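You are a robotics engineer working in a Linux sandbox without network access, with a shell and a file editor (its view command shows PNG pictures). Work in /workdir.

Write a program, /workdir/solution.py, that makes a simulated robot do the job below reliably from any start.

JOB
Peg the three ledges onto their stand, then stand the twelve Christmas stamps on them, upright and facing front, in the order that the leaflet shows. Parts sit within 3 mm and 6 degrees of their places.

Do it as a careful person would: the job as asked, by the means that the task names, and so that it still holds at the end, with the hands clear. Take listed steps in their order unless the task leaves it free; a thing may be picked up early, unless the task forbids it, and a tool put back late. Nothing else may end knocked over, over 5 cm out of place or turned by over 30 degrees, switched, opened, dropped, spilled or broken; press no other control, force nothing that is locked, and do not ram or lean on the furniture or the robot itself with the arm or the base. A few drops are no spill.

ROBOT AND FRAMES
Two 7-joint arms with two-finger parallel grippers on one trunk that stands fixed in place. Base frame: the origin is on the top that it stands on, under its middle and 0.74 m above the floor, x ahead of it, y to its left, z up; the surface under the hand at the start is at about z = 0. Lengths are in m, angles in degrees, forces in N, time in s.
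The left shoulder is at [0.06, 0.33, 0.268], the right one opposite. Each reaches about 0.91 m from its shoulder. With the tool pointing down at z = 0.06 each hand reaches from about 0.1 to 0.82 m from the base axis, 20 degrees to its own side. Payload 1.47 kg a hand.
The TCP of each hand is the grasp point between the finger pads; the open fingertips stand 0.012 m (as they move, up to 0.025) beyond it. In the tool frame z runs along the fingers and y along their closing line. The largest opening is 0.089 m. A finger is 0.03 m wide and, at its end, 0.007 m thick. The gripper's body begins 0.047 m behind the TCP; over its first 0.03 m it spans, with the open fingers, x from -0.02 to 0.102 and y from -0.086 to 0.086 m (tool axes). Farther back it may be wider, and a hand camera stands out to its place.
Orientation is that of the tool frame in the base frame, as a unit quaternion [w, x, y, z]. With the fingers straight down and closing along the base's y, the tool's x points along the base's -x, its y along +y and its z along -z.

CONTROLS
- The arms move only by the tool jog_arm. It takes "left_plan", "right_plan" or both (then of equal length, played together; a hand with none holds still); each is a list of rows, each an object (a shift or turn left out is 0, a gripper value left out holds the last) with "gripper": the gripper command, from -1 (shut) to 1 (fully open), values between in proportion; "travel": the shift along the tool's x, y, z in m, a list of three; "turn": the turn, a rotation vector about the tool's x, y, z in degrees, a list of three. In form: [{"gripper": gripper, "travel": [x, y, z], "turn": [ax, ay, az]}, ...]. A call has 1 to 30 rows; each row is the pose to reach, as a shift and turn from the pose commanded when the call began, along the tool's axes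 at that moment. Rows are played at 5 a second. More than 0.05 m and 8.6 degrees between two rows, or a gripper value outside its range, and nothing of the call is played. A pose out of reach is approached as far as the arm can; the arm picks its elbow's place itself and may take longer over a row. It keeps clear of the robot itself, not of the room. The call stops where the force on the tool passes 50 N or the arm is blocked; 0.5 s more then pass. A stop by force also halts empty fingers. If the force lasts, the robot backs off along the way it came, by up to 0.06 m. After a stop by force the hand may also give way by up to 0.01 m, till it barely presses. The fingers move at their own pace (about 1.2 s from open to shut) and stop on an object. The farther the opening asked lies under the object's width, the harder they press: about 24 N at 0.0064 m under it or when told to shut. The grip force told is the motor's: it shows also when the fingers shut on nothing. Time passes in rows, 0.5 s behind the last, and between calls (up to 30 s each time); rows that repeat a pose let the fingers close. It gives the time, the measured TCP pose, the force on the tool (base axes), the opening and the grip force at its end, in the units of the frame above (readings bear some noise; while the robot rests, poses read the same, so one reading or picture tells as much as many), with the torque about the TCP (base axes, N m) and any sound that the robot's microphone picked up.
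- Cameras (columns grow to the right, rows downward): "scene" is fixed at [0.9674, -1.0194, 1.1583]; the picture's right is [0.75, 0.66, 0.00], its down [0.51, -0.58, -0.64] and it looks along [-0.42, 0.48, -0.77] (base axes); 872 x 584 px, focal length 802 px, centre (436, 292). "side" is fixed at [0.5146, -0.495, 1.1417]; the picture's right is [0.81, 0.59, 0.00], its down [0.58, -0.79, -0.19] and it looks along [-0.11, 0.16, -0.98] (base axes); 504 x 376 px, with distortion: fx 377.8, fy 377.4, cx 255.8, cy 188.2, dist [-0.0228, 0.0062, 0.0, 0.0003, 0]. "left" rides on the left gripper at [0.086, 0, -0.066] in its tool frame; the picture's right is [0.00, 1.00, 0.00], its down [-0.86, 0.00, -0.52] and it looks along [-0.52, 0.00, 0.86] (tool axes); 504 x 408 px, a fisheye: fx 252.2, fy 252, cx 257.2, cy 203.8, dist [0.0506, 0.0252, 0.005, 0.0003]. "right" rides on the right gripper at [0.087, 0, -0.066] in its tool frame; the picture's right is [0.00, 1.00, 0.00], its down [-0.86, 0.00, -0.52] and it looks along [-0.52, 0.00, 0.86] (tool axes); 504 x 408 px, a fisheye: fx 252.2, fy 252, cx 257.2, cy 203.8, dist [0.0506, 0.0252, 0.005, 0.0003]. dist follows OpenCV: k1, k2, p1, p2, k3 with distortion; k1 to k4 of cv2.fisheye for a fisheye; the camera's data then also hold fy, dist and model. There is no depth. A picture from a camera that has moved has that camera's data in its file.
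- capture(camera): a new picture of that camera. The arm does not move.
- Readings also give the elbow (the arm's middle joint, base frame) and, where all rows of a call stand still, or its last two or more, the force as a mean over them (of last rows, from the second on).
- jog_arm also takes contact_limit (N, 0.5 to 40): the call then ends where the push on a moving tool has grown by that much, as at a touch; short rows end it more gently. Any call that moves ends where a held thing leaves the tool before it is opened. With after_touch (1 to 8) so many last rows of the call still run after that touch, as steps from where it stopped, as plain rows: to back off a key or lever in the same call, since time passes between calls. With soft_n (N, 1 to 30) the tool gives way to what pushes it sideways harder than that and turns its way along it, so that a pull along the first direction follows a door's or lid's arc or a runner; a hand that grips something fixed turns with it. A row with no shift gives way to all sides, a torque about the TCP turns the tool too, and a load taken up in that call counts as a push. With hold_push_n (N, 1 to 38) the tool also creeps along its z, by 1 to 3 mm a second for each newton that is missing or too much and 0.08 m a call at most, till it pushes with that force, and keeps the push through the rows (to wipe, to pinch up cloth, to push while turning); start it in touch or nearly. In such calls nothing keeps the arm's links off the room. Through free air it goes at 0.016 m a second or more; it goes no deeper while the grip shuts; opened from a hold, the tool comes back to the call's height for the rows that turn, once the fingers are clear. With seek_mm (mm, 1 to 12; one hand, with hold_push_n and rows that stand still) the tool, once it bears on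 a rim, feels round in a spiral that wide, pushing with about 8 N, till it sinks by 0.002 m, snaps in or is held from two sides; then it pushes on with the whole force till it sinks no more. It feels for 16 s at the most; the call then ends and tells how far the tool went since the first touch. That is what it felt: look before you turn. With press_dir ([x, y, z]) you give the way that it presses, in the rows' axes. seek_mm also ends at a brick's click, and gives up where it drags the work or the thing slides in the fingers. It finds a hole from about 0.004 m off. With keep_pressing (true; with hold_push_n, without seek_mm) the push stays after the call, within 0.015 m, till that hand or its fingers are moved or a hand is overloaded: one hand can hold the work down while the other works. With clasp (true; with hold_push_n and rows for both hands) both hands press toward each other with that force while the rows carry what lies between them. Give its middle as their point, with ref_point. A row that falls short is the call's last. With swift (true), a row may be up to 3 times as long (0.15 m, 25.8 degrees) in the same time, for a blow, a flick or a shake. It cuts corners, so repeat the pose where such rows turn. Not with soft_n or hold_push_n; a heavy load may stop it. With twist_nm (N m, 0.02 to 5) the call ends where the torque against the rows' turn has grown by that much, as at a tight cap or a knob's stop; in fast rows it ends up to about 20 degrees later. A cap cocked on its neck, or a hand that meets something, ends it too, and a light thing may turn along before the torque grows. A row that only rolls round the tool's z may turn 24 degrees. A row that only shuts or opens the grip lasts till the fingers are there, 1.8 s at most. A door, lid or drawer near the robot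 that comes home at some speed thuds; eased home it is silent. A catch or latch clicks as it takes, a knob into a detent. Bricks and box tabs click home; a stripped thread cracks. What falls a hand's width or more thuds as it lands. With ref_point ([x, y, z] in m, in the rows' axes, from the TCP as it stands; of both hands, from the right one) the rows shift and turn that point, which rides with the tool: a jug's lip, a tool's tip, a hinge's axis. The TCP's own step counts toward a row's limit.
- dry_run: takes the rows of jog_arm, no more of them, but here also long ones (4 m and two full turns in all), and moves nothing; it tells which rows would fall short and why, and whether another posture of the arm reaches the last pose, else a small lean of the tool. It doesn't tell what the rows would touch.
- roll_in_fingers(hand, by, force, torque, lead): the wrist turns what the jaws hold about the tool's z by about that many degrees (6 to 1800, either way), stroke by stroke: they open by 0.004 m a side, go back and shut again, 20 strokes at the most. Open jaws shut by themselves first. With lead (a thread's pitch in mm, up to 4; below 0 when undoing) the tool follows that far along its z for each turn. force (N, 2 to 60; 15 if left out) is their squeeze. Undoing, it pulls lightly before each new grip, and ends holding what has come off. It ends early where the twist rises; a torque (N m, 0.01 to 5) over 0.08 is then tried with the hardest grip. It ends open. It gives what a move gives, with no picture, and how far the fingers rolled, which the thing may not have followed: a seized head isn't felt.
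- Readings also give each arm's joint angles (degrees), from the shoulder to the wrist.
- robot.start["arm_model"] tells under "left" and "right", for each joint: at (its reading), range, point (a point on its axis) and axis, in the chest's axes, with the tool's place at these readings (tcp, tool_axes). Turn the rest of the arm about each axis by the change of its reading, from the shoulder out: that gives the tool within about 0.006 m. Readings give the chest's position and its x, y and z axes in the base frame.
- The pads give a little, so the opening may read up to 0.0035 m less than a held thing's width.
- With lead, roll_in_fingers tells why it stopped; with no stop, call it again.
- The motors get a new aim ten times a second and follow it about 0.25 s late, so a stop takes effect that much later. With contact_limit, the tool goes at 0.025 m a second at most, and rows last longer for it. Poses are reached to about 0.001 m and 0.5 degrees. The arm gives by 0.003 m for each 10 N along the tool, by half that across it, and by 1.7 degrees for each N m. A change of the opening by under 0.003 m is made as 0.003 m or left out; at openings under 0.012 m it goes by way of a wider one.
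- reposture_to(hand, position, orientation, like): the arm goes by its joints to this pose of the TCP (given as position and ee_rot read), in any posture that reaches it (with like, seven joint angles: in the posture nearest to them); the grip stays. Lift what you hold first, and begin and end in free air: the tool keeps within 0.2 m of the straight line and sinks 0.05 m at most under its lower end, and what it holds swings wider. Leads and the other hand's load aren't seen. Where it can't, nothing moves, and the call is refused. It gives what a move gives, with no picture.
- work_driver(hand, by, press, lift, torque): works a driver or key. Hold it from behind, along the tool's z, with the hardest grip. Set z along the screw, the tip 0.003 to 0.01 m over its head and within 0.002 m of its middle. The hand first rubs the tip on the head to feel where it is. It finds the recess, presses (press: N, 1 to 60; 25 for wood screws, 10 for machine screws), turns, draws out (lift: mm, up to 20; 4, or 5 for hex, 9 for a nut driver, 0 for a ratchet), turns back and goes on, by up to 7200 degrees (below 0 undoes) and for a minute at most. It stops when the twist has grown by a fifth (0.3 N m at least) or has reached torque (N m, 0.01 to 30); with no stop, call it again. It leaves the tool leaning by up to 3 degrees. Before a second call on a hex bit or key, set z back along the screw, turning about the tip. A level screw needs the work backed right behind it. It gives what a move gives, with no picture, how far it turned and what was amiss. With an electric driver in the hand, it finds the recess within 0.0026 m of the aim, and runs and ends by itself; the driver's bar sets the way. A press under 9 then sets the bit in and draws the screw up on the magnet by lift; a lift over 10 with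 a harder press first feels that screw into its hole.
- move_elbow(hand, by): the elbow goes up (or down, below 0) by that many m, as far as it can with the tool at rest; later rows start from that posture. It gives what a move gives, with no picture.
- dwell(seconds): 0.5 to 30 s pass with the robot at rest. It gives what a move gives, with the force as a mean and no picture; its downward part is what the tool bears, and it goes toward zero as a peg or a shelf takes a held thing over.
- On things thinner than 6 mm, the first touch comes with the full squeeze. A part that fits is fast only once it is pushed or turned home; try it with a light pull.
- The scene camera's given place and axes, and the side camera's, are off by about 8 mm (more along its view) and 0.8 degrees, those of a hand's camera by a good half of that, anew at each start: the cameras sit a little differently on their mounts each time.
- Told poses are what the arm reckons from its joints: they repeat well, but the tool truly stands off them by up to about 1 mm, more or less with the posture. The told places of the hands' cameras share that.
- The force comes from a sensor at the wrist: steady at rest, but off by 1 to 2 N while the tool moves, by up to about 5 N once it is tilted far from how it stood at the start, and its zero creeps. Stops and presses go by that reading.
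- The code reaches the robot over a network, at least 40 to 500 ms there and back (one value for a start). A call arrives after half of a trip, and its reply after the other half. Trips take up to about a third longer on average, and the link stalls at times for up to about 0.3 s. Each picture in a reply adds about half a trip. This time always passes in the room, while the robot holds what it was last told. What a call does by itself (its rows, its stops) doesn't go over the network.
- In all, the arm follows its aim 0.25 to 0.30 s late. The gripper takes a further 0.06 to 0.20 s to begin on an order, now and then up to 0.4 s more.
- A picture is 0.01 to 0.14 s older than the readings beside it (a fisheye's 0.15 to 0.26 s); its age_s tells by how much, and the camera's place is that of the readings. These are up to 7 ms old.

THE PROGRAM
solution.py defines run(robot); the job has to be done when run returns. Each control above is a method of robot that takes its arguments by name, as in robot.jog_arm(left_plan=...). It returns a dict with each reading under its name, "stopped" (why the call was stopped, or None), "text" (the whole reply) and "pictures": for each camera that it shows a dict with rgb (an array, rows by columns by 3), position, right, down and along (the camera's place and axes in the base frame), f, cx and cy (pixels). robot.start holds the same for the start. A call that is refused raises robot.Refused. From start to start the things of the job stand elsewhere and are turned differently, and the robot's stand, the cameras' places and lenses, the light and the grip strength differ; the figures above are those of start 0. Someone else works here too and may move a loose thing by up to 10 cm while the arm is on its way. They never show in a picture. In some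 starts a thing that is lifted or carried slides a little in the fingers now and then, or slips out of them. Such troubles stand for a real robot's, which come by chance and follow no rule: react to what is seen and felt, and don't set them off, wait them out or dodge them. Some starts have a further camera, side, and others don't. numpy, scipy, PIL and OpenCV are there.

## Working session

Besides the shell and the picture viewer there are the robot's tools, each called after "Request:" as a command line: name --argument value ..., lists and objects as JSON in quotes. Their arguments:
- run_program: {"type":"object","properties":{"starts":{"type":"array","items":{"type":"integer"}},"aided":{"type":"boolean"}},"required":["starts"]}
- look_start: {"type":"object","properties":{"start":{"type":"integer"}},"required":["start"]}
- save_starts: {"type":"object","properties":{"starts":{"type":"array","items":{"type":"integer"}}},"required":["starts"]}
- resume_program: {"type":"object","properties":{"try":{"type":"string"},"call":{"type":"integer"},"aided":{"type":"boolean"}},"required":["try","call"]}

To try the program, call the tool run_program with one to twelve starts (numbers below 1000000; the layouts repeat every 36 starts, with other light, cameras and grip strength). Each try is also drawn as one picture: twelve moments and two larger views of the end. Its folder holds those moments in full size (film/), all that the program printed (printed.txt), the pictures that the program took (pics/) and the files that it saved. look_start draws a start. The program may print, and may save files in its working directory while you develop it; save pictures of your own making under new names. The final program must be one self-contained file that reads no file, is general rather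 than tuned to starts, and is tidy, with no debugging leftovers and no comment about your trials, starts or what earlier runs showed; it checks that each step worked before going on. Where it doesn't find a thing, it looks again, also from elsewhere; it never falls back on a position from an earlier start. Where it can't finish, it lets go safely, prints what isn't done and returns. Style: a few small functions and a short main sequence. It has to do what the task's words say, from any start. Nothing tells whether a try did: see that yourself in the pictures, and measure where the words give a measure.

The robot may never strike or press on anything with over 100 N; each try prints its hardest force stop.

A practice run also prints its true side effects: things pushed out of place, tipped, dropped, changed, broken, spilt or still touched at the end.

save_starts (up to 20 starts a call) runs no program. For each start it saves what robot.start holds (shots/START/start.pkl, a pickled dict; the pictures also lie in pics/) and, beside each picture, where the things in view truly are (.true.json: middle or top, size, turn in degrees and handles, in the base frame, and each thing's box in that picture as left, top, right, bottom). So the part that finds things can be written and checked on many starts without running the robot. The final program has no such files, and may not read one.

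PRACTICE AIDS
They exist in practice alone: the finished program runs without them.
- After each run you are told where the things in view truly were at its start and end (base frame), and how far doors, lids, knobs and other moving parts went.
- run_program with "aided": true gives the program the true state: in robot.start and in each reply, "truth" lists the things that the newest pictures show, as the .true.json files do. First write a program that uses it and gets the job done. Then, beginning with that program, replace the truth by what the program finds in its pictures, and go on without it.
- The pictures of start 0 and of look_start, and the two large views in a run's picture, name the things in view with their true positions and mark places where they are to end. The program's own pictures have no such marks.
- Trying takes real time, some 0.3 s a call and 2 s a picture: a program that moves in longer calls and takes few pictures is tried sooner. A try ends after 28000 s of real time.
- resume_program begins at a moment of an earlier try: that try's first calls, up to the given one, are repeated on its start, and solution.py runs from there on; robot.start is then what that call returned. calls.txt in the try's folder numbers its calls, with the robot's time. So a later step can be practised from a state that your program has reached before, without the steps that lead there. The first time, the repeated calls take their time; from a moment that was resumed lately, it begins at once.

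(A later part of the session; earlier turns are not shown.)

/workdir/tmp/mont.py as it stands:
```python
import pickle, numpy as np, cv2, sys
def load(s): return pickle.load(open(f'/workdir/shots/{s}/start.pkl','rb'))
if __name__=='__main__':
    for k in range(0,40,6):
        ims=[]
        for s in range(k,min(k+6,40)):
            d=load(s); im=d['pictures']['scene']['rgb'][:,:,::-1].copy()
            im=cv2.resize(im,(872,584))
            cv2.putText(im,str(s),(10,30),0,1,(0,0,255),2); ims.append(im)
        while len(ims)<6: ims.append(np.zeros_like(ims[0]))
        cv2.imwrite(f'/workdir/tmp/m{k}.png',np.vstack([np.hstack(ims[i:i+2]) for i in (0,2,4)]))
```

View /workdir/tmp/a.png

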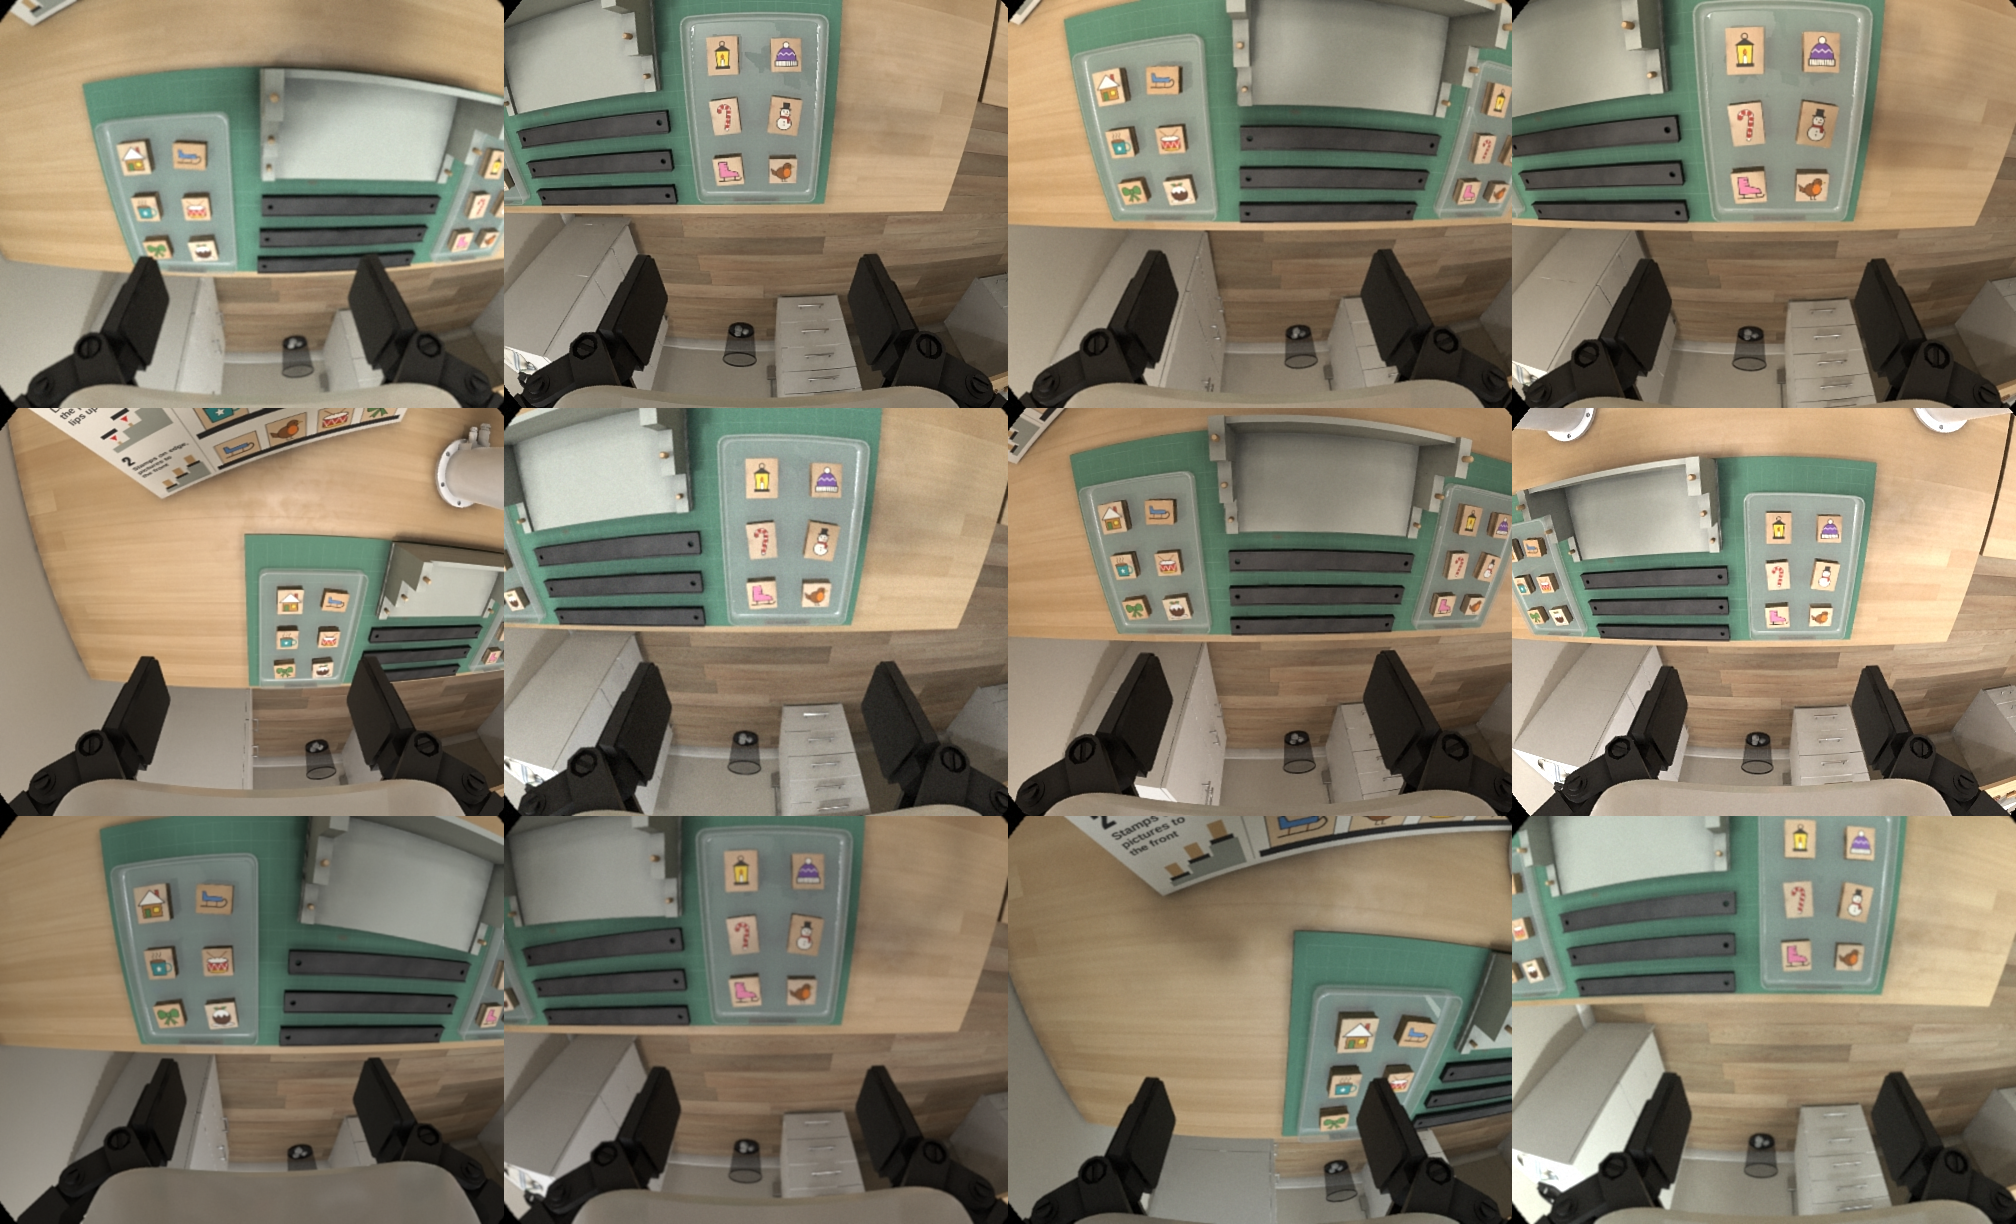

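```bash
cd /workdir; mkdir -p dev; cat > dev/lib0.py <<'EOF'
import numpy as np, cv2, pickle, time
from scipy.spatial.transform import Rotation as Rot

def quat_R(q): return Rot.from_quat([q[1],q[2],q[3],q[0]]).as_matrix()
def rot(axis,deg): return Rot.from_rotvec(np.radians(deg)*np.array(axis,float)).as_matrix()
X,Y,Z=np.eye(3)
DOWN=np.diag([-1.,1,-1])
def tool(yaw=0,tilt=0):
    """camera side points along heading yaw; fingers lean by tilt toward that heading"""
    return rot(Z,yaw)@rot(Y,-tilt)@np.diag([1.,-1,-1])
class Arm:
    def __init__(s,robot,hand):
        s.robot=robot; s.hand=hand; s.read(robot.start); s.log=[]
    def read(s,r):
        s.r=r; s.p=np.array(r[s.hand+'_position']); s.R=quat_R(r[s.hand+'_ee_rot'])
        s.q=r[s.hand+'_joint angles']; s.F=np.array(r[s.hand+'_wrist_force']); s.T=np.array(r[s.hand+'_wrist_torque']); s.open=r[s.hand+'_opening']
    def move(s,p=None,R=None,grip=None,step=0.04,turn=8,hold=0,verbose=True,**kw):
        p=s.p if p is None else np.array(p,float); R=s.R if R is None else R
        while True:
            d=s.R.T@(p-s.p); w=np.degrees(Rot.from_matrix(s.R.T@R).as_rotvec())
            n=max(1,int(np.ceil(max(np.linalg.norm(d)/step,np.linalg.norm(w)/turn))))
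            m=min(n,30-hold)
            rows=[{'travel':(d*i/n).tolist(),'turn':(w*i/n).tolist()} for i in range(1,m+1)]
            rows+=[dict(rows[-1]) for _ in range(hold)]
            if grip is not None:
                for r in rows: r['gripper']=grip
            t0=time.time()
            r=s.robot.jog_arm(**{s.hand+'_plan':rows},**kw); s.read(r)
            if m==n or r['stopped']: break
        if verbose: print(s.hand,'t=%.1f'%r['t'],'p',np.round(s.p,4),'err mm',np.round((s.p-p)*1000,1),'deg',np.round(np.degrees(Rot.from_matrix(s.R@R.T).as_rotvec()),2),'q',s.q,'F',s.F,'T',s.T,'open',s.open,r[s.hand+'_grasp_force'],r['stopped'],list(r.get('pictures',{})))
        return r
    def shot(s,name,cam=None):
        cam=cam or s.hand
        r=s.robot.capture(camera=cam)
        pickle.dump(r,open(name+'.pkl','wb'))
        return r
EOF
cat > dev/e1.py <<'EOF'
def run(robot):
    L=Arm(robot,'left'); A=Arm(robot,'right')
    r=L.move([0.40,0.30,0.30]); print(r['text'])
    A.move([0.42,-0.40,0.30],tool(91,0))
    A.move([0.42,-0.315,0.30],tool(0,0)); r=A.shot('a0'); print(r['text']); print(r.keys())
    A.shot('s0','scene')
    A.move([0.42,-0.315,0.25],tool(0,30)); A.shot('a1')
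    A.move([0.52,-0.42,0.10],tool(0,30)); A.shot('a2')
    A.move([0.52,-0.44,0.045],tool(0,30)); A.shot('a3')
    A.move([0.45,-0.44,0.10],tool(0,0)); A.shot('a4')
    A.move([0.44,-0.42,0.09],tool(0,-30)); A.shot('a5'); A.shot('s1','scene')
    A.move([0.44,-0.315,0.12],tool(0,-45)); A.shot('a6'); A.shot('s2','scene')
    A.move([0.44,-0.315,0.25],tool(0,0))
    A.move([0.45,-0.62,0.2],tool(0,30)); A.shot('a7')
    A.move([0.45,-0.62,0.1],tool(0,45)); A.shot('a8'); A.shot('s3','scene'); A.shot('s3s','side')
    A.move([0.45,-0.62,0.3],tool(0,0))
    A.move([0.30,-0.66,0.25],tool(20,-15)); A.shot('a9'); A.shot('s4','scene')
EOF
cat dev/lib0.py dev/e1.py > solution.py
```

```text
(no output)
```

Request:
run_program --starts '[0]' --aided true

```text
start 0: the program ran to its end; ended at 22 s after 30 calls; force stops 0; side effects: none; picture: runs/004_start0/film.png
truly, at the start (base frame, m): ledge stand middle [0.327, -0.315, 0.07], turned 90.0 degrees; stamp ledge middle [0.588, -0.319, 0.015], turned 90.0 degrees; stamp ledge middle [0.522, -0.315, 0.015], turned 90.0 degrees; stamp ledge middle [0.456, -0.311, 0.015], turned 90.0 degrees; sled stamp middle [0.363, -0.577, 0.023], turned 84.0 degrees; robin stamp middle [0.537, 0.033, 0.023], turned 91.0 degrees; drum stamp middle [0.45, -0.577, 0.023], turned 91.0 degrees; bow stamp middle [0.537, -0.663, 0.023], turned 96.0 degrees; cocoa stamp middle [0.45, -0.663, 0.023], turned 91.0 degrees; wool hat stamp middle [0.363, 0.033, 0.023], turned 92.0 degrees; pudding stamp middle [0.537, -0.577, 0.023], turned 96.0 degrees; skate stamp middle [0.537, -0.053, 0.023], turned 95.0 degrees; snowman stamp middle [0.45, 0.033, 0.023], turned 84.0 degrees; candy cane stamp middle [0.45, -0.053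, 0.023], turned 96.0 degrees; cottage stamp middle [0.363, -0.663, 0.023], turned 91.0 degrees; lantern stamp middle [0.363, -0.053, 0.023], turned 90.0 degrees
truly, at the end (base frame, m): ledge stand middle [0.327, -0.315, 0.07], turned 90.0 degrees; stamp ledge middle [0.588, -0.319, 0.015], turned 90.0 degrees; stamp ledge middle [0.522, -0.315, 0.015], turned 90.0 degrees; stamp ledge middle [0.456, -0.311, 0.015], turned 90.0 degrees; sled stamp middle [0.363, -0.577, 0.023], turned 84.0 degrees; robin stamp middle [0.537, 0.033, 0.023], turned 91.0 degrees; drum stamp middle [0.45, -0.577, 0.023], turned 91.0 degrees; bow stamp middle [0.537, -0.663, 0.023], turned 96.0 degrees; cocoa stamp middle [0.45, -0.663, 0.023], turned 91.0 degrees; wool hat stamp middle [0.363, 0.033, 0.023], turned 92.0 degrees; pudding stamp middle [0.537, -0.577, 0.023], turned 96.0 degrees; skate stamp middle [0.537, -0.053, 0.023], turned 95.0 degrees; snowman stamp middle [0.45, 0.033, 0.023], turned 84.0 degrees; candy cane stamp middle [0.45, -0.053, 0.023], turned 96.0 degrees; cottage stamp middle [0.363, -0.663, 0.023], turned 91.0 degrees; lantern stamp middle [0.363, -0.053, 0.023], turned 90.0 degrees
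q [-151.4, -107.0, 25.2, 116.1, 73.6, 154.9, 175.5] F [ 0.1 -0.2 -0.2] T [0.03 0.   0.  ] open 0.0887 0.1 None []
taken
dict_keys(['stopped', 'text', 'taken', 'truth', 'pictures'])
right t=9.4 p [ 0.4131 -0.4065  0.2994] err mm [ -6.9 -91.5  49.4] deg [-25.29  22.49  94.87] q [-151.4, -107.2, 25.2, 116.3, 73.7, 154.9, 175.5] F [-0.1 -0.1 -0.1] T [ 0.02 -0.02 -0.01] open 0.0887 0.1 None []
right t=10.5 p [ 0.4131 -0.4065  0.2995] err mm [-106.9   13.5  199.5] deg [-25.29  22.49  94.87] q [-151.4, -107.2, 25.2, 116.3, 73.7, 154.9, 175.5] F [-0.1  0.   0. ] T [ 0.   -0.01  0.  ] open 0.0887 0.0 None []
right t=11.6 p [ 0.4131 -0.4065  0.2995] err mm [-106.9   33.5  254.5] deg [-25.29  22.49  94.87] q [-151.4, -107.2, 25.2, 116.3, 73.7, 154.9, 175.5] F [ 0.  -0.1  0. ] T [ 0.01 -0.01  0.  ] open 0.0887 0.1 None []
right t=12.7 p [ 0.4131 -0.4065  0.2995] err mm [-36.9  33.5 199.5] deg [ 0.13  0.13 97.29] q [-151.4, -107.2, 25.2, 116.3, 73.7, 154.9, 175.5] F [-0.1  0.   0. ] T [ 0.   -0.02  0.  ] open 0.0887 0.1 None []
right t=13.8 p [ 0.4131 -0.4065  0.2995] err mm [-26.9  13.5 209.5] deg [ 25.53 -22.24  94.78] q [-151.4, -107.2, 25.2, 116.3, 73.7, 154.9, 175.5] F [-0.1  0.  -0.1] T [ 0.01 -0.01 -0.01] open 0.0887 0.1 None []
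right t=15.3 p [ 0.4131 -0.4065  0.2995] err mm [-26.9 -91.5 179.5] deg [ 38.11 -33.31  91.66] q [-151.4, -107.2, 25.2, 116.3, 73.7, 154.9, 175.5] F [-0.1 -0.1  0. ] T [ 0.01 -0.01  0.  ] open 0.0887 0.1 None []
right t=16.6 p [ 0.4131 -0.4065  0.2995] err mm [-26.9 -91.5  49.5] deg [ 0.13  0.13 97.29] q [-151.4, -107.2, 25.2, 116.3, 73.7, 154.9, 175.5] F [ 0.   0.  -0.1] T [ 0.   -0.01  0.  ] open 0.0887 0.0 None []
right t=17.5 p [ 0.4131 -0.4065  0.2995] err mm [-36.9 213.5  99.5] deg [-25.29  22.49  94.87] q [-151.4, -107.2, 25.2, 116.3, 73.7, 154.9, 175.5] F [0. 0. 0.] T [ 0.   -0.01  0.  ] open 0.0887 0.0 None []
right t=18.6 p [ 0.4131 -0.4065  0.2995] err mm [-36.9 213.5 199.5] deg [-37.88  33.57  91.79] q [-151.4, -107.2, 25.2, 116.3, 73.7, 154.9, 175.5] F [-0.1  0.  -0.1] T [ 0.01 -0.02  0.  ] open 0.0887 0.0 None []
right t=20.2 p [ 0.4131 -0.4065  0.2995] err mm [-36.9 213.5  -0.5] deg [ 0.13  0.13 97.29] q [-151.4, -107.2, 25.2, 116.3, 73.7, 154.9, 175.5] F [-0.1 -0.1  0. ] T [ 0.01 -0.01  0.  ] open 0.0887 0.0 None []
right t=21.1 p [ 0.4131 -0.4065  0.2995] err mm [113.1 253.5  49.5] deg [13.93 -8.28 76.8 ] q [-151.4, -107.2, 25.2, 116.3, 73.7, 154.9, 175.5] F [-0.1  0.  -0.1] T [ 0.   -0.01  0.  ] open 0.0887 0.1 None []
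```

```bash
cd /workdir; ls -R runs/004_start0 | head -80; head -c 5000 runs/004_start0/printed.txt; cat runs/004_start0/calls.txt | head -8
```

```text
runs/004_start0:
a0.pkl
a1.pkl
a2.pkl
a3.pkl
a4.pkl
a5.pkl
a6.pkl
a7.pkl
a8.pkl
a9.pkl
calls.txt
film
film.png
pics
printed.txt
s0.pkl
s1.pkl
s2.pkl
s3.pkl
s3s.pkl
s4.pkl
solution.py

runs/004_start0/film:
00_0s.png
01_6s.png
02_6s.png
03_8s.png
04_13s.png
05_14s.png
06_14s.png
07_16s.png
08_19s.png
09_21s.png
10_21s.png
11_22s.png

runs/004_start0/pics:
000_left.json
000_left.png
000_right.json
000_right.png
000_scene.json
000_scene.png
000_side.json
000_side.png
005_right.json
005_right.png
006_scene.json
006_scene.png
008_right.json
008_right.png
010_right.json
010_right.png
012_right.json
012_right.png
015_right.json
015_right.png
017_right.json
017_right.png
018_scene.json
018_scene.png
020_right.json
020_right.png
021_scene.json
021_scene.png
024_right.json
024_right.png
026_right.json
026_right.png
027_scene.json
027_scene.png
028_side.json
028_side.png
031_right.json
031_right.png
032_scene.json
032_scene.png
left t=2.4 p [0.3997 0.3    0.2993] err mm [-0.3  0.  -0.7] deg [-0.11  0.    0.  ] q [16.8, -27.4, -9.5, 130.8, -4.4, 76.3, -170.6] F [ 0.  -0.4 -0.1] T [ 0.05 -0.01  0.  ] open 0.0887 0.1 None []
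t: 2.4
left_position: [0.3997, 0.3, 0.2993]
left_ee_rot: [0.0, 0.0, 1.0, -0.001]
left_wrist_force: [0.0, -0.4, -0.1]
left_wrist_torque: [0.05, -0.01, 0.0]
left_opening: 0.0887
left_grasp_force: 0.1
left_joint angles: [16.8, -27.4, -9.5, 130.8, -4.4, 76.3, -170.6]
left_elbow: [-0.023, 0.3641, 0.5521]
right_position: [0.3325, -0.4804, 0.2967]
right_ee_rot: [-0.001, -0.002, 1.0, -0.001]
right_wrist_force: [0.0, 0.0, -0.1]
right_wrist_torque: [0.0, 0.0, 0.0]
right_opening: 0.0887
right_grasp_force: 0.2
right_joint angles: [-58.3, -36.4, 22.3, 135.2, 13.1, 79.3, 137.4]
right_elbow: [0.0061, -0.2051, 0.533]
left joints allow a turn about the tool's z of: [80.0, -360.0]
chest position: [0.0001, 0.0001, 0.2681]
chest axes: [[1.0, 0.0001, 0.0], [-0.0001, 1.0, 0.0], [0.0, 0.0, 1.0]]
right t=6.3 p [ 0.4131 -0.4063  0.3006] err mm [-6.9 -6.3  0.6] deg [-0.08  0.08  6.87] q [-150.5, -106.6, 26.0, 116.2, 73.3, 154.0, 175.4] F [-0.2 -0.1  0.1] T [ 0.02 -0.03  0.  ] open 0.0887 0.1 None []
right t=7.2 p [ 0.4131 -0.4063  0.3004] err mm [ -6.9 -91.3   0.4] deg [ 0.13  0.13 97.29] q [-151.4, -107.0, 25.2, 116.1, 73.6, 154.9, 175.5] F [ 0.1 -0.2 -0.2] T [0.03 0.   0.  ] open 0.0887 0.1 None []
taken
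dict_keys(['stopped', 'text', 'taken', 'truth', 'pictures'])
right t=9.4 p [ 0.4131 -0.4065  0.2994] err mm [ -6.9 -91.5  49.4] deg [-25.29  22.49  94.87] q [-151.4, -107.2, 25.2, 116.3, 73.7, 154.9, 175.5] F [-0.1 -0.1 -0.1] T [ 0.02 -0.02 -0.01] open 0.0887 0.1 None []
right t=10.5 p [ 0.4131 -0.4065  0.2995] err mm [-106.9   13.5  199.5] deg [-25.29  22.49  94.87] q [-151.4, -107.2, 25.2, 116.3, 73.7, 154.9, 175.5] F [-0.1  0.   0. ] T [ 0.   -0.01  0.  ] open 0.0887 0.0 None []
right t=11.6 p [ 0.4131 -0.4065  0.2995] err mm [-106.9   33.5  254.5] deg [-25.29  22.49  94.87] q [-151.4, -107.2, 25.2, 116.3, 73.7, 154.9, 175.5] F [ 0.  -0.1  0. ] T [ 0.01 -0.01  0.  ] open 0.0887 0.1 None []
right t=12.7 p [ 0.4131 -0.4065  0.2995] err mm [-36.9  33.5 199.5] deg [ 0.13  0.13 97.29] q [-151.4, -107.2, 25.2, 116.3, 73.7, 154.9, 175.5] F [-0.1  0.   0. ] T [ 0.   -0.02  0.  ] open 0.0887 0.1 None []
right t=13.8 p [ 0.4131 -0.4065  0.2995] err mm [-26.9  13.5 209.5] deg [ 25.53 -22.24  94.78] q [-151.4, -107.2, 25.2, 116.3, 73.7, 154.9, 175.5] F [-0.1  0.  -0.1] T [ 0.01 -0.01 -0.01] open 0.0887 0.1 None []
right t=15.3 p [ 0.4131 -0.4065  0.2995] err mm [-26.9 -91.5 179.5] deg [ 38.11 -33.31  91.66] q [-151.4, -107.2, 25.2, 116.3, 73.7, 154.9, 175.5] F [-0.1 -0.1  0. ] T [ 0.01 -0.01  0.  ] open 0.0887 0.1 None []
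right t=16.6 p [ 0.4131 -0.4065  0.2995] err mm [-26.9 -91.5  49.5] deg [ 0.13  0.13 97.29] q [-151.4, -107.2, 25.2, 116.3, 73.7, 154.9, 175.5] F [ 0.   0.  -0.1] T [ 0.   -0.01  0.  ] open 0.0887 0.0 None []
right t=17.5 p [ 0.4131 -0.4065  0.2995] err mm [-36.9 213.5  99.5] deg [-25.29  22.49  94.87] q [-151.4, -107.2, 25.2, 116.3, 73.7, 154.9, 175.5] F [0. 0. 0.] T [ 0.   -0.01  0.  ] open 0.0887 0.0 None []
right t=18.6 p [ 0.4131 -0.4065  0.2995] err mm [-36.9 213.5 199.5] deg [-37.88  33.57  91.79] q [-151.4, -107.2, 25.2, 116.3, 73.7, 154.9, 175.5] F [-0.1  0.  -0.1] T [ 0.01 -0.02  0.  ] open 0.0887 0.0 None []
right t=20.2 p [ 0.4131 -0.4065  0.2995] err mm [-36.9 213.5  -0.5] deg [ 0.13  0.13 97.29] q [-151.4, -107.2, 25.2, 116.3, 73.7, 154.9, 175.5] F [-0.1 -0.1  0. ] T [ 0.01 -0.01  0.  ] open 0.0887 0.0 None []
right t=21.1 p [ 0.4131 -0.4065  0.2995] err mm [113.1 253.5  49.5] deg [13.93 -8.28 76.8 ] q [-151.4, -107.2, 25.2, 116.3, 73.7, 154.9, 175.5] F [-0.1  0.  -0.1] T [ 0.   -0.01  0.  ] open 0.0887 0.1 None []
1 2.4 s jog_arm
2 6.3 s jog_arm
3 7.2 s jog_arm
4 7.3 s capture
5 7.6 s capture
6 9.4 s jog_arm
7 9.5 s capture
8 10.5 s jog_arm
```

```bash
cd /workdir; cat >> dev/lib0.py <<'EOF'
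class Kin:
    def __init__(s,start,hand):
        m=start['arm_model'][hand]; C=np.array(start['chest axes']).T; c=np.array(start['chest position'])
        s.at=np.array(m['at']); s.rng=np.array(m['range']); s.pt=np.array(m['point'])@C.T+c; s.ax=np.array(m['axis'])@C.T
        s.ax/=np.linalg.norm(s.ax,axis=1)[:,None]
        s.tcp=C@np.array(m['tcp'])+c; s.R=C@np.array(m['tool_axes']).T
    def fk(s,q):
        R=np.eye(3); t=np.zeros(3); P=[];A=[]
        for i in range(7):
            P.append(R@s.pt[i]+t); A.append(R@s.ax[i])
            r=rot(s.ax[i],q[i]-s.at[i]); t=t+R@(s.pt[i]-r@s.pt[i]); R=R@r
        return R@s.tcp+t,R@s.R,np.array(P),np.array(A)
    def ik(s,p,R,q0=None,j3=0):
        if q0 is None:
            az=np.degrees(np.arctan2(p[1]-s.pt[0][1],p[0]-s.pt[0][0]))*s.ax[0][2]
            q0=[az,-10,0,70,0,80,0]
        q=np.array(q0,float); q[2]=j3
        for it in range(100):
            t,Q,P,A=s.fk(q)
            e=np.r_[p-t,0.3*Rot.from_matrix(R@Q.T).as_rotvec()]
            if np.linalg.norm(e)<1e-5: break
            J=np.vstack([np.cross(A,t-P).T,0.3*A.T]); J[:,2]=0
            d=J.T@np.linalg.solve(J@J.T+1e-4*np.eye(6),e)
            q+=np.degrees(d)*min(1,0.3/np.abs(d).max())
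        return q,np.linalg.norm(e)
EOF
python3 - <<'EOF'
import sys; sys.path[:0]=['/workdir/tmp','/workdir/dev']
from mont import *
from lib0 import *
np.set_printoptions(precision=3,suppress=True,linewidth=160)
d=load(0); K=Kin(d,'right')
print(K.fk(np.zeros(7))[:3])
print(K.fk([-151.4, -107.2, 25.2, 116.3, 73.7, 154.9, 175.5])[:2])
def show(n,p,R):
    q,e=K.ik(np.array(p),R); t,Q,P,A=K.fk(q); print(n,p,np.round(q),'%.4f'%e,'elbow',P[3],'wrist',P[5],P[6])
for sx,sy in [(0.327,-0.315),(0.236,-0.218),(0.277,-0.337)]:
    print('stand',sx,sy)
    for dx,dy in [(36,-348),(36,-262),(210,-348),(36,262),(36,348),(210,348)]:
        show('pick',[round(sx+dx/1000,3),round(sy+dy/1000,3),0.028],tool(0,45))
    for dx,z in [(-.053,.165),(0,.115),(.053,.065)]:
        for dy in (-.105,.105):
            show('place',[round(sx+dx,3),round(sy+dy,3),z],tool(0,-45))
    for dx,z in [(-.053,.165),(.053,.04),(.261,0.02)]:
        for yaw in (90,-90):
            show('ledge %d'%yaw,[round(sx+dx,3),round(sy,3),z],tool(yaw,0))
EOF
```

```text
(array([-0.041, -0.33 ,  1.15 ]), array([[-1.,  0., -0.],
       [-0., -1.,  0.],
       [-0.,  0.,  1.]]), array([[ 0.06 , -0.33 ,  0.268],
       [ 0.06 , -0.33 ,  0.268],
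       [ 0.06 , -0.33 ,  0.561],
       [ 0.113, -0.33 ,  0.561],
       [ 0.035, -0.33 ,  0.904],
       [ 0.035, -0.33 ,  0.904],
       [-0.041, -0.33 ,  1.   ]]))
(array([ 0.413, -0.406,  0.3  ]), array([[-0.127,  0.992, -0.001],
       [ 0.992,  0.127, -0.001],
       [-0.001, -0.001, -1.   ]]))
stand 0.327 -0.315
pick [0.363, -0.663, 0.028] [ -59.   17.    0.  140.   96.   38. -147.] 0.0000 elbow [ 0.129 -0.446  0.533] wrist [ 0.234 -0.622  0.248] [ 0.257 -0.663  0.134]
pick [0.363, -0.577, 0.028] [ -50.    8.    0.  153.  110.   35. -155.] 0.0000 elbow [ 0.12  -0.403  0.55 ] wrist [ 0.237 -0.544  0.251] [ 0.257 -0.577  0.134]
pick [0.537, -0.663, 0.028] [ -39.   31.    0.  118.  103.   27. -134.] 0.0000 elbow [ 0.211 -0.454  0.492] wrist [ 0.4   -0.609  0.24 ] [ 0.431 -0.663  0.134]
pick [0.363, -0.053, 0.028] [  54.   11.    0.  149. -105.   36.  152.] 0.0000 elbow [ 0.124 -0.242  0.545] wrist [ 0.236 -0.089  0.25 ] [ 0.257 -0.053  0.134]
pick [0.363, 0.033, 0.028] [ 62.  20.   0. 136. -91.  38. 144.] 0.0000 elbow [ 0.131 -0.198  0.526] wrist [ 0.232 -0.012  0.246] [0.257 0.033 0.134]
pick [0.537, 0.033, 0.028] [ 42.  33.   0. 114. -97.  29. 131.] 0.0000 elbow [ 0.212 -0.192  0.484] wrist [ 0.398 -0.025  0.238] [0.431 0.033 0.134]
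place [0.274, -0.42, 0.165] [-13.  -3.   0. 135.  -9.  92. -10.] 0.0000 elbow [ 0.097 -0.338  0.563] wrist [ 0.395 -0.407  0.392] [ 0.38  -0.42   0.271]
place [0.274, -0.21, 0.165] [ 17.  -2.   0. 133.  12.  92.  13.] 0.0000 elbow [ 0.103 -0.317  0.562] wrist [ 0.396 -0.227  0.392] [ 0.38  -0.21   0.271]
place [0.327, -0.42, 0.115] [-12.  11.   0. 127.  -8.  87.  -8.] 0.0000 elbow [ 0.167 -0.352  0.545] wrist [ 0.448 -0.41   0.343] [ 0.433 -0.42   0.221]
place [0.327, -0.21, 0.115] [ 15.  12.   0. 125.  11.  86.  10.] 0.0000 elbow [ 0.171 -0.3    0.543] wrist [ 0.449 -0.224  0.342] [ 0.433 -0.21   0.221]
place [0.38, -0.42, 0.065] [-10.  25.   0. 116.  -7.  84.  -7.] 0.0000 elbow [ 0.23  -0.361  0.51 ] wrist [ 0.501 -0.411  0.293] [ 0.486 -0.42   0.171]
place [0.38, -0.21, 0.065] [ 14.  26.   0. 114.  10.  84.   9.] 0.0000 elbow [ 0.232 -0.288  0.508] wrist [ 0.501 -0.222  0.293] [ 0.486 -0.21   0.171]
ledge 90 [0.274, -0.315, 0.165] [  4. -54.   0. 168.  -0.  65. -86.] 0.0000 elbow [-0.145 -0.344  0.484] wrist [ 0.198 -0.32   0.412] [ 0.274 -0.315  0.315]
ledge -90 [0.274, -0.315, 0.165] [  4. -54.   0. 168.  -0.  65.  94.] 0.0000 elbow [-0.145 -0.344  0.484] wrist [ 0.198 -0.32   0.412] [ 0.274 -0.315  0.315]
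ledge 90 [0.38, -0.315, 0.04] [  3.  -5.   0. 160.  -0.  25. -87.] 0.0000 elbow [ 0.089 -0.329  0.564] wrist [ 0.304 -0.319  0.287] [ 0.38  -0.315  0.19 ]
ledge -90 [0.38, -0.315, 0.04] [  3.  -5.   0. 160.  -0.  25.  93.] 0.0000 elbow [ 0.089 -0.329  0.564] wrist [ 0.304 -0.319  0.287] [ 0.38  -0.315  0.19 ]
ledge 90 [0.588, -0.315, 0.02] [  2.  29.   0. 115.  -0.  36. -88.] 0.0000 elbow [ 0.248 -0.325  0.499] wrist [ 0.512 -0.317  0.267] [ 0.588 -0.315  0.17 ]
ledge -90 [0.588, -0.315, 0.02] [  2.  29.   0. 115.  -0.  36.  92.] 0.0000 elbow [ 0.248 -0.325  0.499] wrist [ 0.512 -0.317  0.267] [ 0.588 -0.315  0.17 ]
stand 0.236 -0.218
pick [0.272, -0.566, 0.028] [ -67.    1.    0.  163.   96.   41. -157.] 0.0000 elbow [ 0.082 -0.382  0.56 ] wrist [ 0.147 -0.537  0.252] [ 0.166 -0.566  0.134]
pick [0.272, -0.48, 0.028] [ -55.  -12.    0.  177.  111.   38. -161.] 0.0000 elbow [ 0.056 -0.324  0.566] wrist [ 0.148 -0.455  0.253] [ 0.166 -0.48   0.134]
pick [0.446, -0.566, 0.028] [ -38.   15.    0.  143.  120.   30. -152.] 0.0000 elbow [ 0.16  -0.407  0.538] wrist [ 0.319 -0.531  0.25 ] [ 0.34  -0.566  0.134]
pick [0.272, 0.044, 0.028] [ 76.  17.   0. 140. -80.  44. 147.] 0.0000 elbow [ 0.093 -0.197  0.532] wrist [0.143 0.003 0.248] [0.166 0.044 0.134]
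pick [0.272, 0.13, 0.028] [ 79.  28.   0. 123. -72.  47. 139.] 0.0000 elbow [ 0.094 -0.151  0.504] wrist [0.138 0.08  0.243] [0.166 0.13  0.134]
pick [0.446, 0.13, 0.028] [ 59.  36.   0. 110. -81.  38. 128.] 0.0000 elbow [ 0.171 -0.148  0.476] wrist [0.305 0.07  0.236] [0.34  0.13  0.134]
place [0.183, -0.323, 0.165] [  1. -23.   0. 154.   1.  94.   1.] 0.0000 elbow [-0.006 -0.331  0.558] wrist [ 0.304 -0.324  0.393] [ 0.289 -0.323  0.271]
place [0.183, -0.113, 0.165] [ 36.  -9.   0. 142.  25.  86.  26.] 0.0000 elbow [ 0.065 -0.326  0.566] wrist [ 0.309 -0.146  0.388] [ 0.289 -0.113  0.271]
place [0.236, -0.323, 0.115] [  1.  -5.   0. 147.   1.  83.   1.] 0.0000 elbow [ 0.084 -0.329  0.565] wrist [ 0.357 -0.324  0.343] [ 0.342 -0.323  0.221]
place [0.236, -0.113, 0.115] [ 32.   5.   0. 136.  23.  80.  20.] 0.0000 elbow [ 0.126 -0.288  0.555] wrist [ 0.36  -0.139  0.34 ] [ 0.342 -0.113  0.221]
place [0.289, -0.323, 0.065] [  1.  11.   0. 138.   1.  76.   1.] 0.0000 elbow [ 0.166 -0.328  0.546] wrist [ 0.41  -0.324  0.293] [ 0.395 -0.323  0.171]
place [0.289, -0.113, 0.065] [ 29.  19.   0. 127.  21.  77.  16.] 0.0000 elbow [ 0.186 -0.26   0.529] wrist [ 0.412 -0.135  0.291] [ 0.395 -0.113  0.171]
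ledge 90 [0.183, -0.218, 0.165] [ 42. -71.   0. 174.  -0.  77. -48.] 0.0000 elbow [-0.133 -0.505  0.411] wrist [ 0.127 -0.269  0.412] [ 0.183 -0.218  0.315]
ledge -90 [0.183, -0.218, 0.165] [ 42. -71.   0. 174.  -0.  77. 132.] 0.0000 elbow [-0.133 -0.506  0.411] wrist [ 0.127 -0.269  0.412] [ 0.183 -0.218  0.315]
ledge 90 [0.289, -0.218, 0.04] [ 26. -17.   0. 172.  -0.  25. -64.] 0.0000 elbow [ 0.026 -0.346  0.563] wrist [ 0.221 -0.251  0.287] [ 0.289 -0.218  0.19 ]
ledge -90 [0.289, -0.218, 0.04] [ 26. -17.   0. 172.  -0.  25. 116.] 0.0000 elbow [ 0.026 -0.346  0.563] wrist [ 0.221 -0.251  0.287] [ 0.289 -0.218  0.19 ]
ledge 90 [0.497, -0.218, 0.02] [ 14.  18.   0. 133.  -0.  29. -76.] 0.0000 elbow [ 0.198 -0.295  0.53 ] wrist [ 0.423 -0.237  0.267] [ 0.497 -0.218  0.17 ]
ledge -90 [0.497, -0.218, 0.02] [ 14.  18.   0. 133.   0.  29. 104.] 0.0000 elbow [ 0.198 -0.295  0.53 ] wrist [ 0.423 -0.237  0.267] [ 0.497 -0.218  0.17 ]
stand 0.277 -0.337
pick [0.313, -0.685, 0.028] [ -69.   17.    0.  141.   87.   41. -147.] 0.0000 elbow [ 0.109 -0.455  0.534] wrist [ 0.184 -0.644  0.248] [ 0.207 -0.685  0.134]
pick [0.313, -0.599, 0.028] [ -62.    7.    0.  155.   99.   39. -154.] 0.0000 elbow [ 0.102 -0.408  0.552] wrist [ 0.187 -0.566  0.251] [ 0.207 -0.599  0.134]
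pick [0.487, -0.685, 0.028] [ -46.   28.    0.  122.   99.   31. -137.] 0.0000 elbow [ 0.188 -0.463  0.502] wrist [ 0.352 -0.633  0.242] [ 0.381 -0.685  0.134]
pick [0.313, -0.075, 0.028] [  60.    5.    0.  157. -101.   39.  155.] 0.0000 elbow [ 0.1   -0.26   0.555] wrist [ 0.187 -0.107  0.251] [ 0.207 -0.075  0.134]
pick [0.313, 0.011, 0.028] [ 68.  15.   0. 143. -89.  41. 148.] 0.0000 elbow [ 0.108 -0.213  0.537] wrist [ 0.184 -0.029  0.248] [0.207 0.011 0.134]
pick [0.487, 0.011, 0.028] [  45.   27.    0.  124. -101.   31.  138.] 0.0000 elbow [ 0.187 -0.204  0.506] wrist [ 0.353 -0.04   0.243] [0.381 0.011 0.134]
place [0.224, -0.442, 0.165] [-18. -11.   0. 143. -13.  91. -13.] 0.0000 elbow [ 0.057 -0.329  0.566] wrist [ 0.346 -0.424  0.392] [ 0.33  -0.442  0.271]
place [0.224, -0.232, 0.165] [ 16. -12.   0. 144.  11.  91.  12.] 0.0000 elbow [ 0.053 -0.332  0.566] wrist [ 0.346 -0.248  0.392] [ 0.33  -0.232  0.271]
place [0.277, -0.442, 0.115] [-16.   4.   0. 136. -11.  84. -10.] 0.0000 elbow [ 0.131 -0.351  0.556] wrist [ 0.399 -0.428  0.342] [ 0.383 -0.442  0.221]
place [0.277, -0.232, 0.115] [ 14.   4.   0. 137.  10.  84.   9.] 0.0000 elbow [ 0.129 -0.312  0.557] wrist [ 0.398 -0.244  0.343] [ 0.383 -0.232  0.221]
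place [0.33, -0.442, 0.065] [-14.  19.   0. 126. -10.  79.  -8.] 0.0000 elbow [ 0.2   -0.366  0.529] wrist [ 0.451 -0.431  0.293] [ 0.436 -0.442  0.171]
place [0.33, -0.232, 0.065] [ 13.  18.   0. 127.   9.  79.   7.] 0.0000 elbow [ 0.198 -0.299  0.53 ] wrist [ 0.451 -0.242  0.293] [ 0.436 -0.232  0.171]
ledge 90 [0.224, -0.337, 0.165] [ -2. -72.   0. 174.  -0.  78. -92.] 0.0000 elbow [-0.203 -0.318  0.407] wrist [ 0.148 -0.334  0.412] [ 0.224 -0.337  0.315]
ledge -90 [0.224, -0.337, 0.165] [ -2. -72.   0. 174.  -0.  78.  88.] 0.0000 elbow [-0.203 -0.319  0.407] wrist [ 0.148 -0.334  0.412] [ 0.224 -0.337  0.315]
ledge 90 [0.33, -0.337, 0.04] [ -2. -14.   0. 169.  -0.  25. -92.] 0.0000 elbow [ 0.04  -0.329  0.565] wrist [ 0.254 -0.335  0.287] [ 0.33  -0.337  0.19 ]
ledge -90 [0.33, -0.337, 0.04] [ -2. -14.   0. 169.  -0.  25.  88.] 0.0000 elbow [ 0.04  -0.329  0.565] wrist [ 0.254 -0.335  0.287] [ 0.33  -0.337  0.19 ]
ledge 90 [0.538, -0.337, 0.02] [ -1.  22.   0. 127.  -0.  31. -91.] 0.0000 elbow [ 0.219 -0.332  0.52 ] wrist [ 0.462 -0.336  0.267] [ 0.538 -0.337  0.17 ]
ledge -90 [0.538, -0.337, 0.02] [ -1.  22.   0. 127.   0.  31.  89.] 0.0000 elbow [ 0.219 -0.332  0.52 ] wrist [ 0.462 -0.336  0.267] [ 0.538 -0.337  0.17 ]
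```

```bash
cd /workdir; cat > dev/e1.py <<'EOF'
def run(robot):
    L=Arm(robot,'left'); A=Arm(robot,'right')
    r=L.move([0.40,0.25,0.30])
    A.move([0.42,-0.40,0.30],tool(-89,0))
    A.move([0.42,-0.315,0.30],tool(0,0)); r=A.shot('a0')
    A.shot('s0','scene')
    A.move([0.42,-0.315,0.25],tool(0,15)); A.shot('a1')
    A.move([0.52,-0.42,0.10],tool(0,15)); A.shot('a2')
    A.move([0.52,-0.44,0.045],tool(0,15)); A.shot('a3')
    A.move([0.45,-0.44,0.10],tool(0,0)); A.shot('a4')
    A.move([0.44,-0.42,0.09],tool(0,-30)); A.shot('a5'); A.shot('s1','scene')
    A.move([0.44,-0.315,0.12],tool(0,-45)); A.shot('a6'); A.shot('s2','scene')
    A.move([0.44,-0.315,0.25],tool(0,0))
    A.move([0.45,-0.62,0.2],tool(0,0))
    A.move([0.45,-0.62,0.2],tool(0,30)); A.shot('a7')
    A.move([0.45,-0.62,0.1],tool(0,45)); A.shot('a8'); A.shot('s3','scene'); A.shot('s3s','side')
    A.move([0.45,-0.62,0.3],tool(0,0))
    A.move([0.30,-0.66,0.22],tool(20,-15)); A.shot('a9'); A.shot('s4','scene')
    A.move([0.45,-0.315,0.25],tool(0,0))
    A.move([0.45,-0.01,0.25],tool(0,0))
    A.move([0.45,-0.01,0.10],tool(0,45)); A.shot('a10'); A.shot('s5','scene')
    A.move([0.45,-0.01,0.25],tool(0,0))
    A.move([0.40,-0.315,0.25],tool(90,0))
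    A.move([0.274,-0.315,0.20],tool(90,0)); A.shot('a11'); A.shot('s6','scene')
    A.move([0.224,-0.315,0.20],tool(90,0)); A.shot('s7','scene')
    A.move([0.224,-0.315,0.165],tool(90,0)); A.shot('s7','scene')
    A.move([0.224,-0.315,0.20],tool(90,0))
    A.move([0.183,-0.218,0.20],tool(90,0)); A.shot('s8','scene')
    A.move([0.183,-0.218,0.165],tool(90,0)); A.shot('s8','scene')
EOF
cat dev/lib0.py dev/e1.py > solution.py
```

```text
(no output)
```

Request:
run_program --starts '[2]' --aided true

```text
start 2: the program ran to its end; ended at 57 s after 50 calls; force stops 0; side effects: pressed on wally- with the arm or base; picture: runs/005_start2/film.png
truly, at the start (base frame, m): ledge stand middle [0.327, -0.265, 0.07], turned 90.0 degrees; stamp ledge middle [0.588, -0.269, 0.015], turned 90.0 degrees; stamp ledge middle [0.522, -0.265, 0.015], turned 90.0 degrees; stamp ledge middle [0.456, -0.261, 0.015], turned 90.0 degrees; sled stamp middle [0.363, -0.527, 0.023], turned 84.0 degrees; robin stamp middle [0.537, 0.083, 0.023], turned 91.0 degrees; drum stamp middle [0.45, -0.527, 0.023], turned 91.0 degrees; bow stamp middle [0.537, -0.613, 0.023], turned 96.0 degrees; cocoa stamp middle [0.45, -0.613, 0.023], turned 91.0 degrees; wool hat stamp middle [0.363, 0.083, 0.023], turned 92.0 degrees; pudding stamp middle [0.537, -0.527, 0.023], turned 96.0 degrees; skate stamp middle [0.537, -0.003, 0.023], turned 95.0 degrees; snowman stamp middle [0.45, 0.083, 0.023], turned 84.0 degrees; candy cane stamp middle [0.45, -0.003, 0.023], turned 96.0 degrees; cottage stamp middle [0.363, -0.613, 0.023], turned 91.0 degrees; lantern stamp middle [0.363, -0.003, 0.023], turned 90.0 degrees
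truly, at the end (base frame, m): ledge stand middle [0.327, -0.265, 0.07], turned 90.0 degrees; stamp ledge middle [0.588, -0.269, 0.015], turned 90.0 degrees; stamp ledge middle [0.522, -0.265, 0.015], turned 90.0 degrees; stamp ledge middle [0.456, -0.261, 0.015], turned 90.0 degrees; sled stamp middle [0.363, -0.527, 0.023], turned 84.0 degrees; robin stamp middle [0.537, 0.083, 0.023], turned 91.0 degrees; drum stamp middle [0.45, -0.527, 0.023], turned 91.0 degrees; bow stamp middle [0.537, -0.613, 0.023], turned 96.0 degrees; cocoa stamp middle [0.45, -0.613, 0.023], turned 91.0 degrees; wool hat stamp middle [0.363, 0.083, 0.023], turned 92.0 degrees; pudding stamp middle [0.537, -0.527, 0.023], turned 96.0 degrees; skate stamp middle [0.537, -0.003, 0.023], turned 95.0 degrees; snowman stamp middle [0.45, 0.083, 0.023], turned 84.0 degrees; candy cane stamp middle [0.45, -0.003, 0.023], turned 96.0 degrees; cottage stamp middle [0.363, -0.613, 0.023], turned 91.0 degrees; lantern stamp middle [0.363, -0.003, 0.023], turned 90.0 degrees
.0095  0.1008] err mm [1.2 0.5 0.8] deg [ 0.43 -0.03 -0.44] q [9.3, 12.8, 38.5, 135.7, -94.3, 37.8, 127.6] F [0.7 0.  2.6] T [ 0.    0.33 -0.01] open 0.0888 0.0 None []
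right t=42.2 p [ 0.4493 -0.0091  0.2488] err mm [-0.7  0.9 -1.2] deg [-0.34  0.    0.34] q [-0.7, 8.1, 42.7, 106.1, -6.2, 68.2, 43.8] F [ 0.1 -0.3  0.2] T [0.04 0.03 0.  ] open 0.0888 0.0 None []
right t=45.2 p [ 0.3994 -0.3152  0.2491] err mm [-0.6 -0.2 -0.9] deg [0.32 0.32 0.  ] q [-6.2, -26.3, 7.3, 138.3, 3.8, 68.1, -91.0] F [-0.1 -0.1  0. ] T [0.02 0.   0.  ] open 0.0888 0.1 None []
right t=47.9 p [ 0.2956 -0.3154  0.1997] err mm [21.6 -0.4 -0.3] deg [-0.16  0.49 -0.4 ] q [-3.9, -48.8, 6.6, 160.1, 5.2, 69.1, -91.1] F [ 0.1 -0.2  0. ] T [ 0.02  0.02 -0.01] open 0.0888 0.0 stopped in row 4 (right hand): the arm was blocked (upper arm on something outside); the commanded pose is now the measured one []
right t=49.9 p [ 0.2931 -0.3161  0.1973] err mm [69.1 -1.1 -2.7] deg [ 0.    0.81 -0.49] q [-3.7, -48.9, 6.2, 160.5, 5.0, 69.2, -90.9] F [-0.1 -0.2  0.1] T [ 0.03 -0.01 -0.01] open 0.0888 0.1 stopped in row 2 (right hand): the arm was blocked (upper arm on something outside); the commanded pose is now the measured one []
right t=52.1 p [ 0.2903 -0.3167  0.1873] err mm [66.3 -1.7 22.3] deg [ 0.16  1.3  -0.65] q [-3.5, -48.8, 6.0, 162.0, 5.0, 68.0, -90.8] F [-0.3 -0.3  0. ] T [ 0.04 -0.04  0.  ] open 0.0888 0.0 stopped in row 2 (right hand): the arm was blocked (upper arm on something outside); the commanded pose is now the measured one []
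right t=54.0 p [ 0.2884 -0.3175  0.1874] err mm [ 64.4  -2.5 -12.6] deg [ 0.16  1.78 -0.81] q [-3.4, -48.7, 5.6, 161.9, 4.8, 68.6, -90.7] F [ 0.  -0.1  0.1] T [0.01 0.   0.  ] open 0.0888 0.1 stopped in row 2 (right hand): the arm was blocked (upper arm on something outside); the commanded pose is now the measured one []
right t=54.9 p [ 0.2645 -0.3017  0.1777] err mm [ 81.5 -83.7 -22.3] deg [ 0.24  4.46 -1.86] q [-1.6, -52.0, 8.0, 164.2, 7.1, 72.1, -87.5] F [ 4.2 -5.   0.7] T [0.57 0.35 0.  ] open 0.0888 0.1 stopped in row 3 (right hand): the arm was blocked (upper arm on something outside); the commanded pose is now the measured one []
right t=56.7 p [ 0.2636 -0.3001  0.1775] err mm [ 80.6 -82.1  12.5] deg [ 0.65  4.7  -2.35] q [-1.6, -51.8, 7.9, 164.3, 7.6, 72.1, -87.1] F [-0.4 -0.5 -0.1] T [ 0.06 -0.03 -0.01] open 0.0888 0.1 stopped in row 2 (right hand): the arm was blocked (upper arm on something outside); the commanded pose is now the measured one []
```

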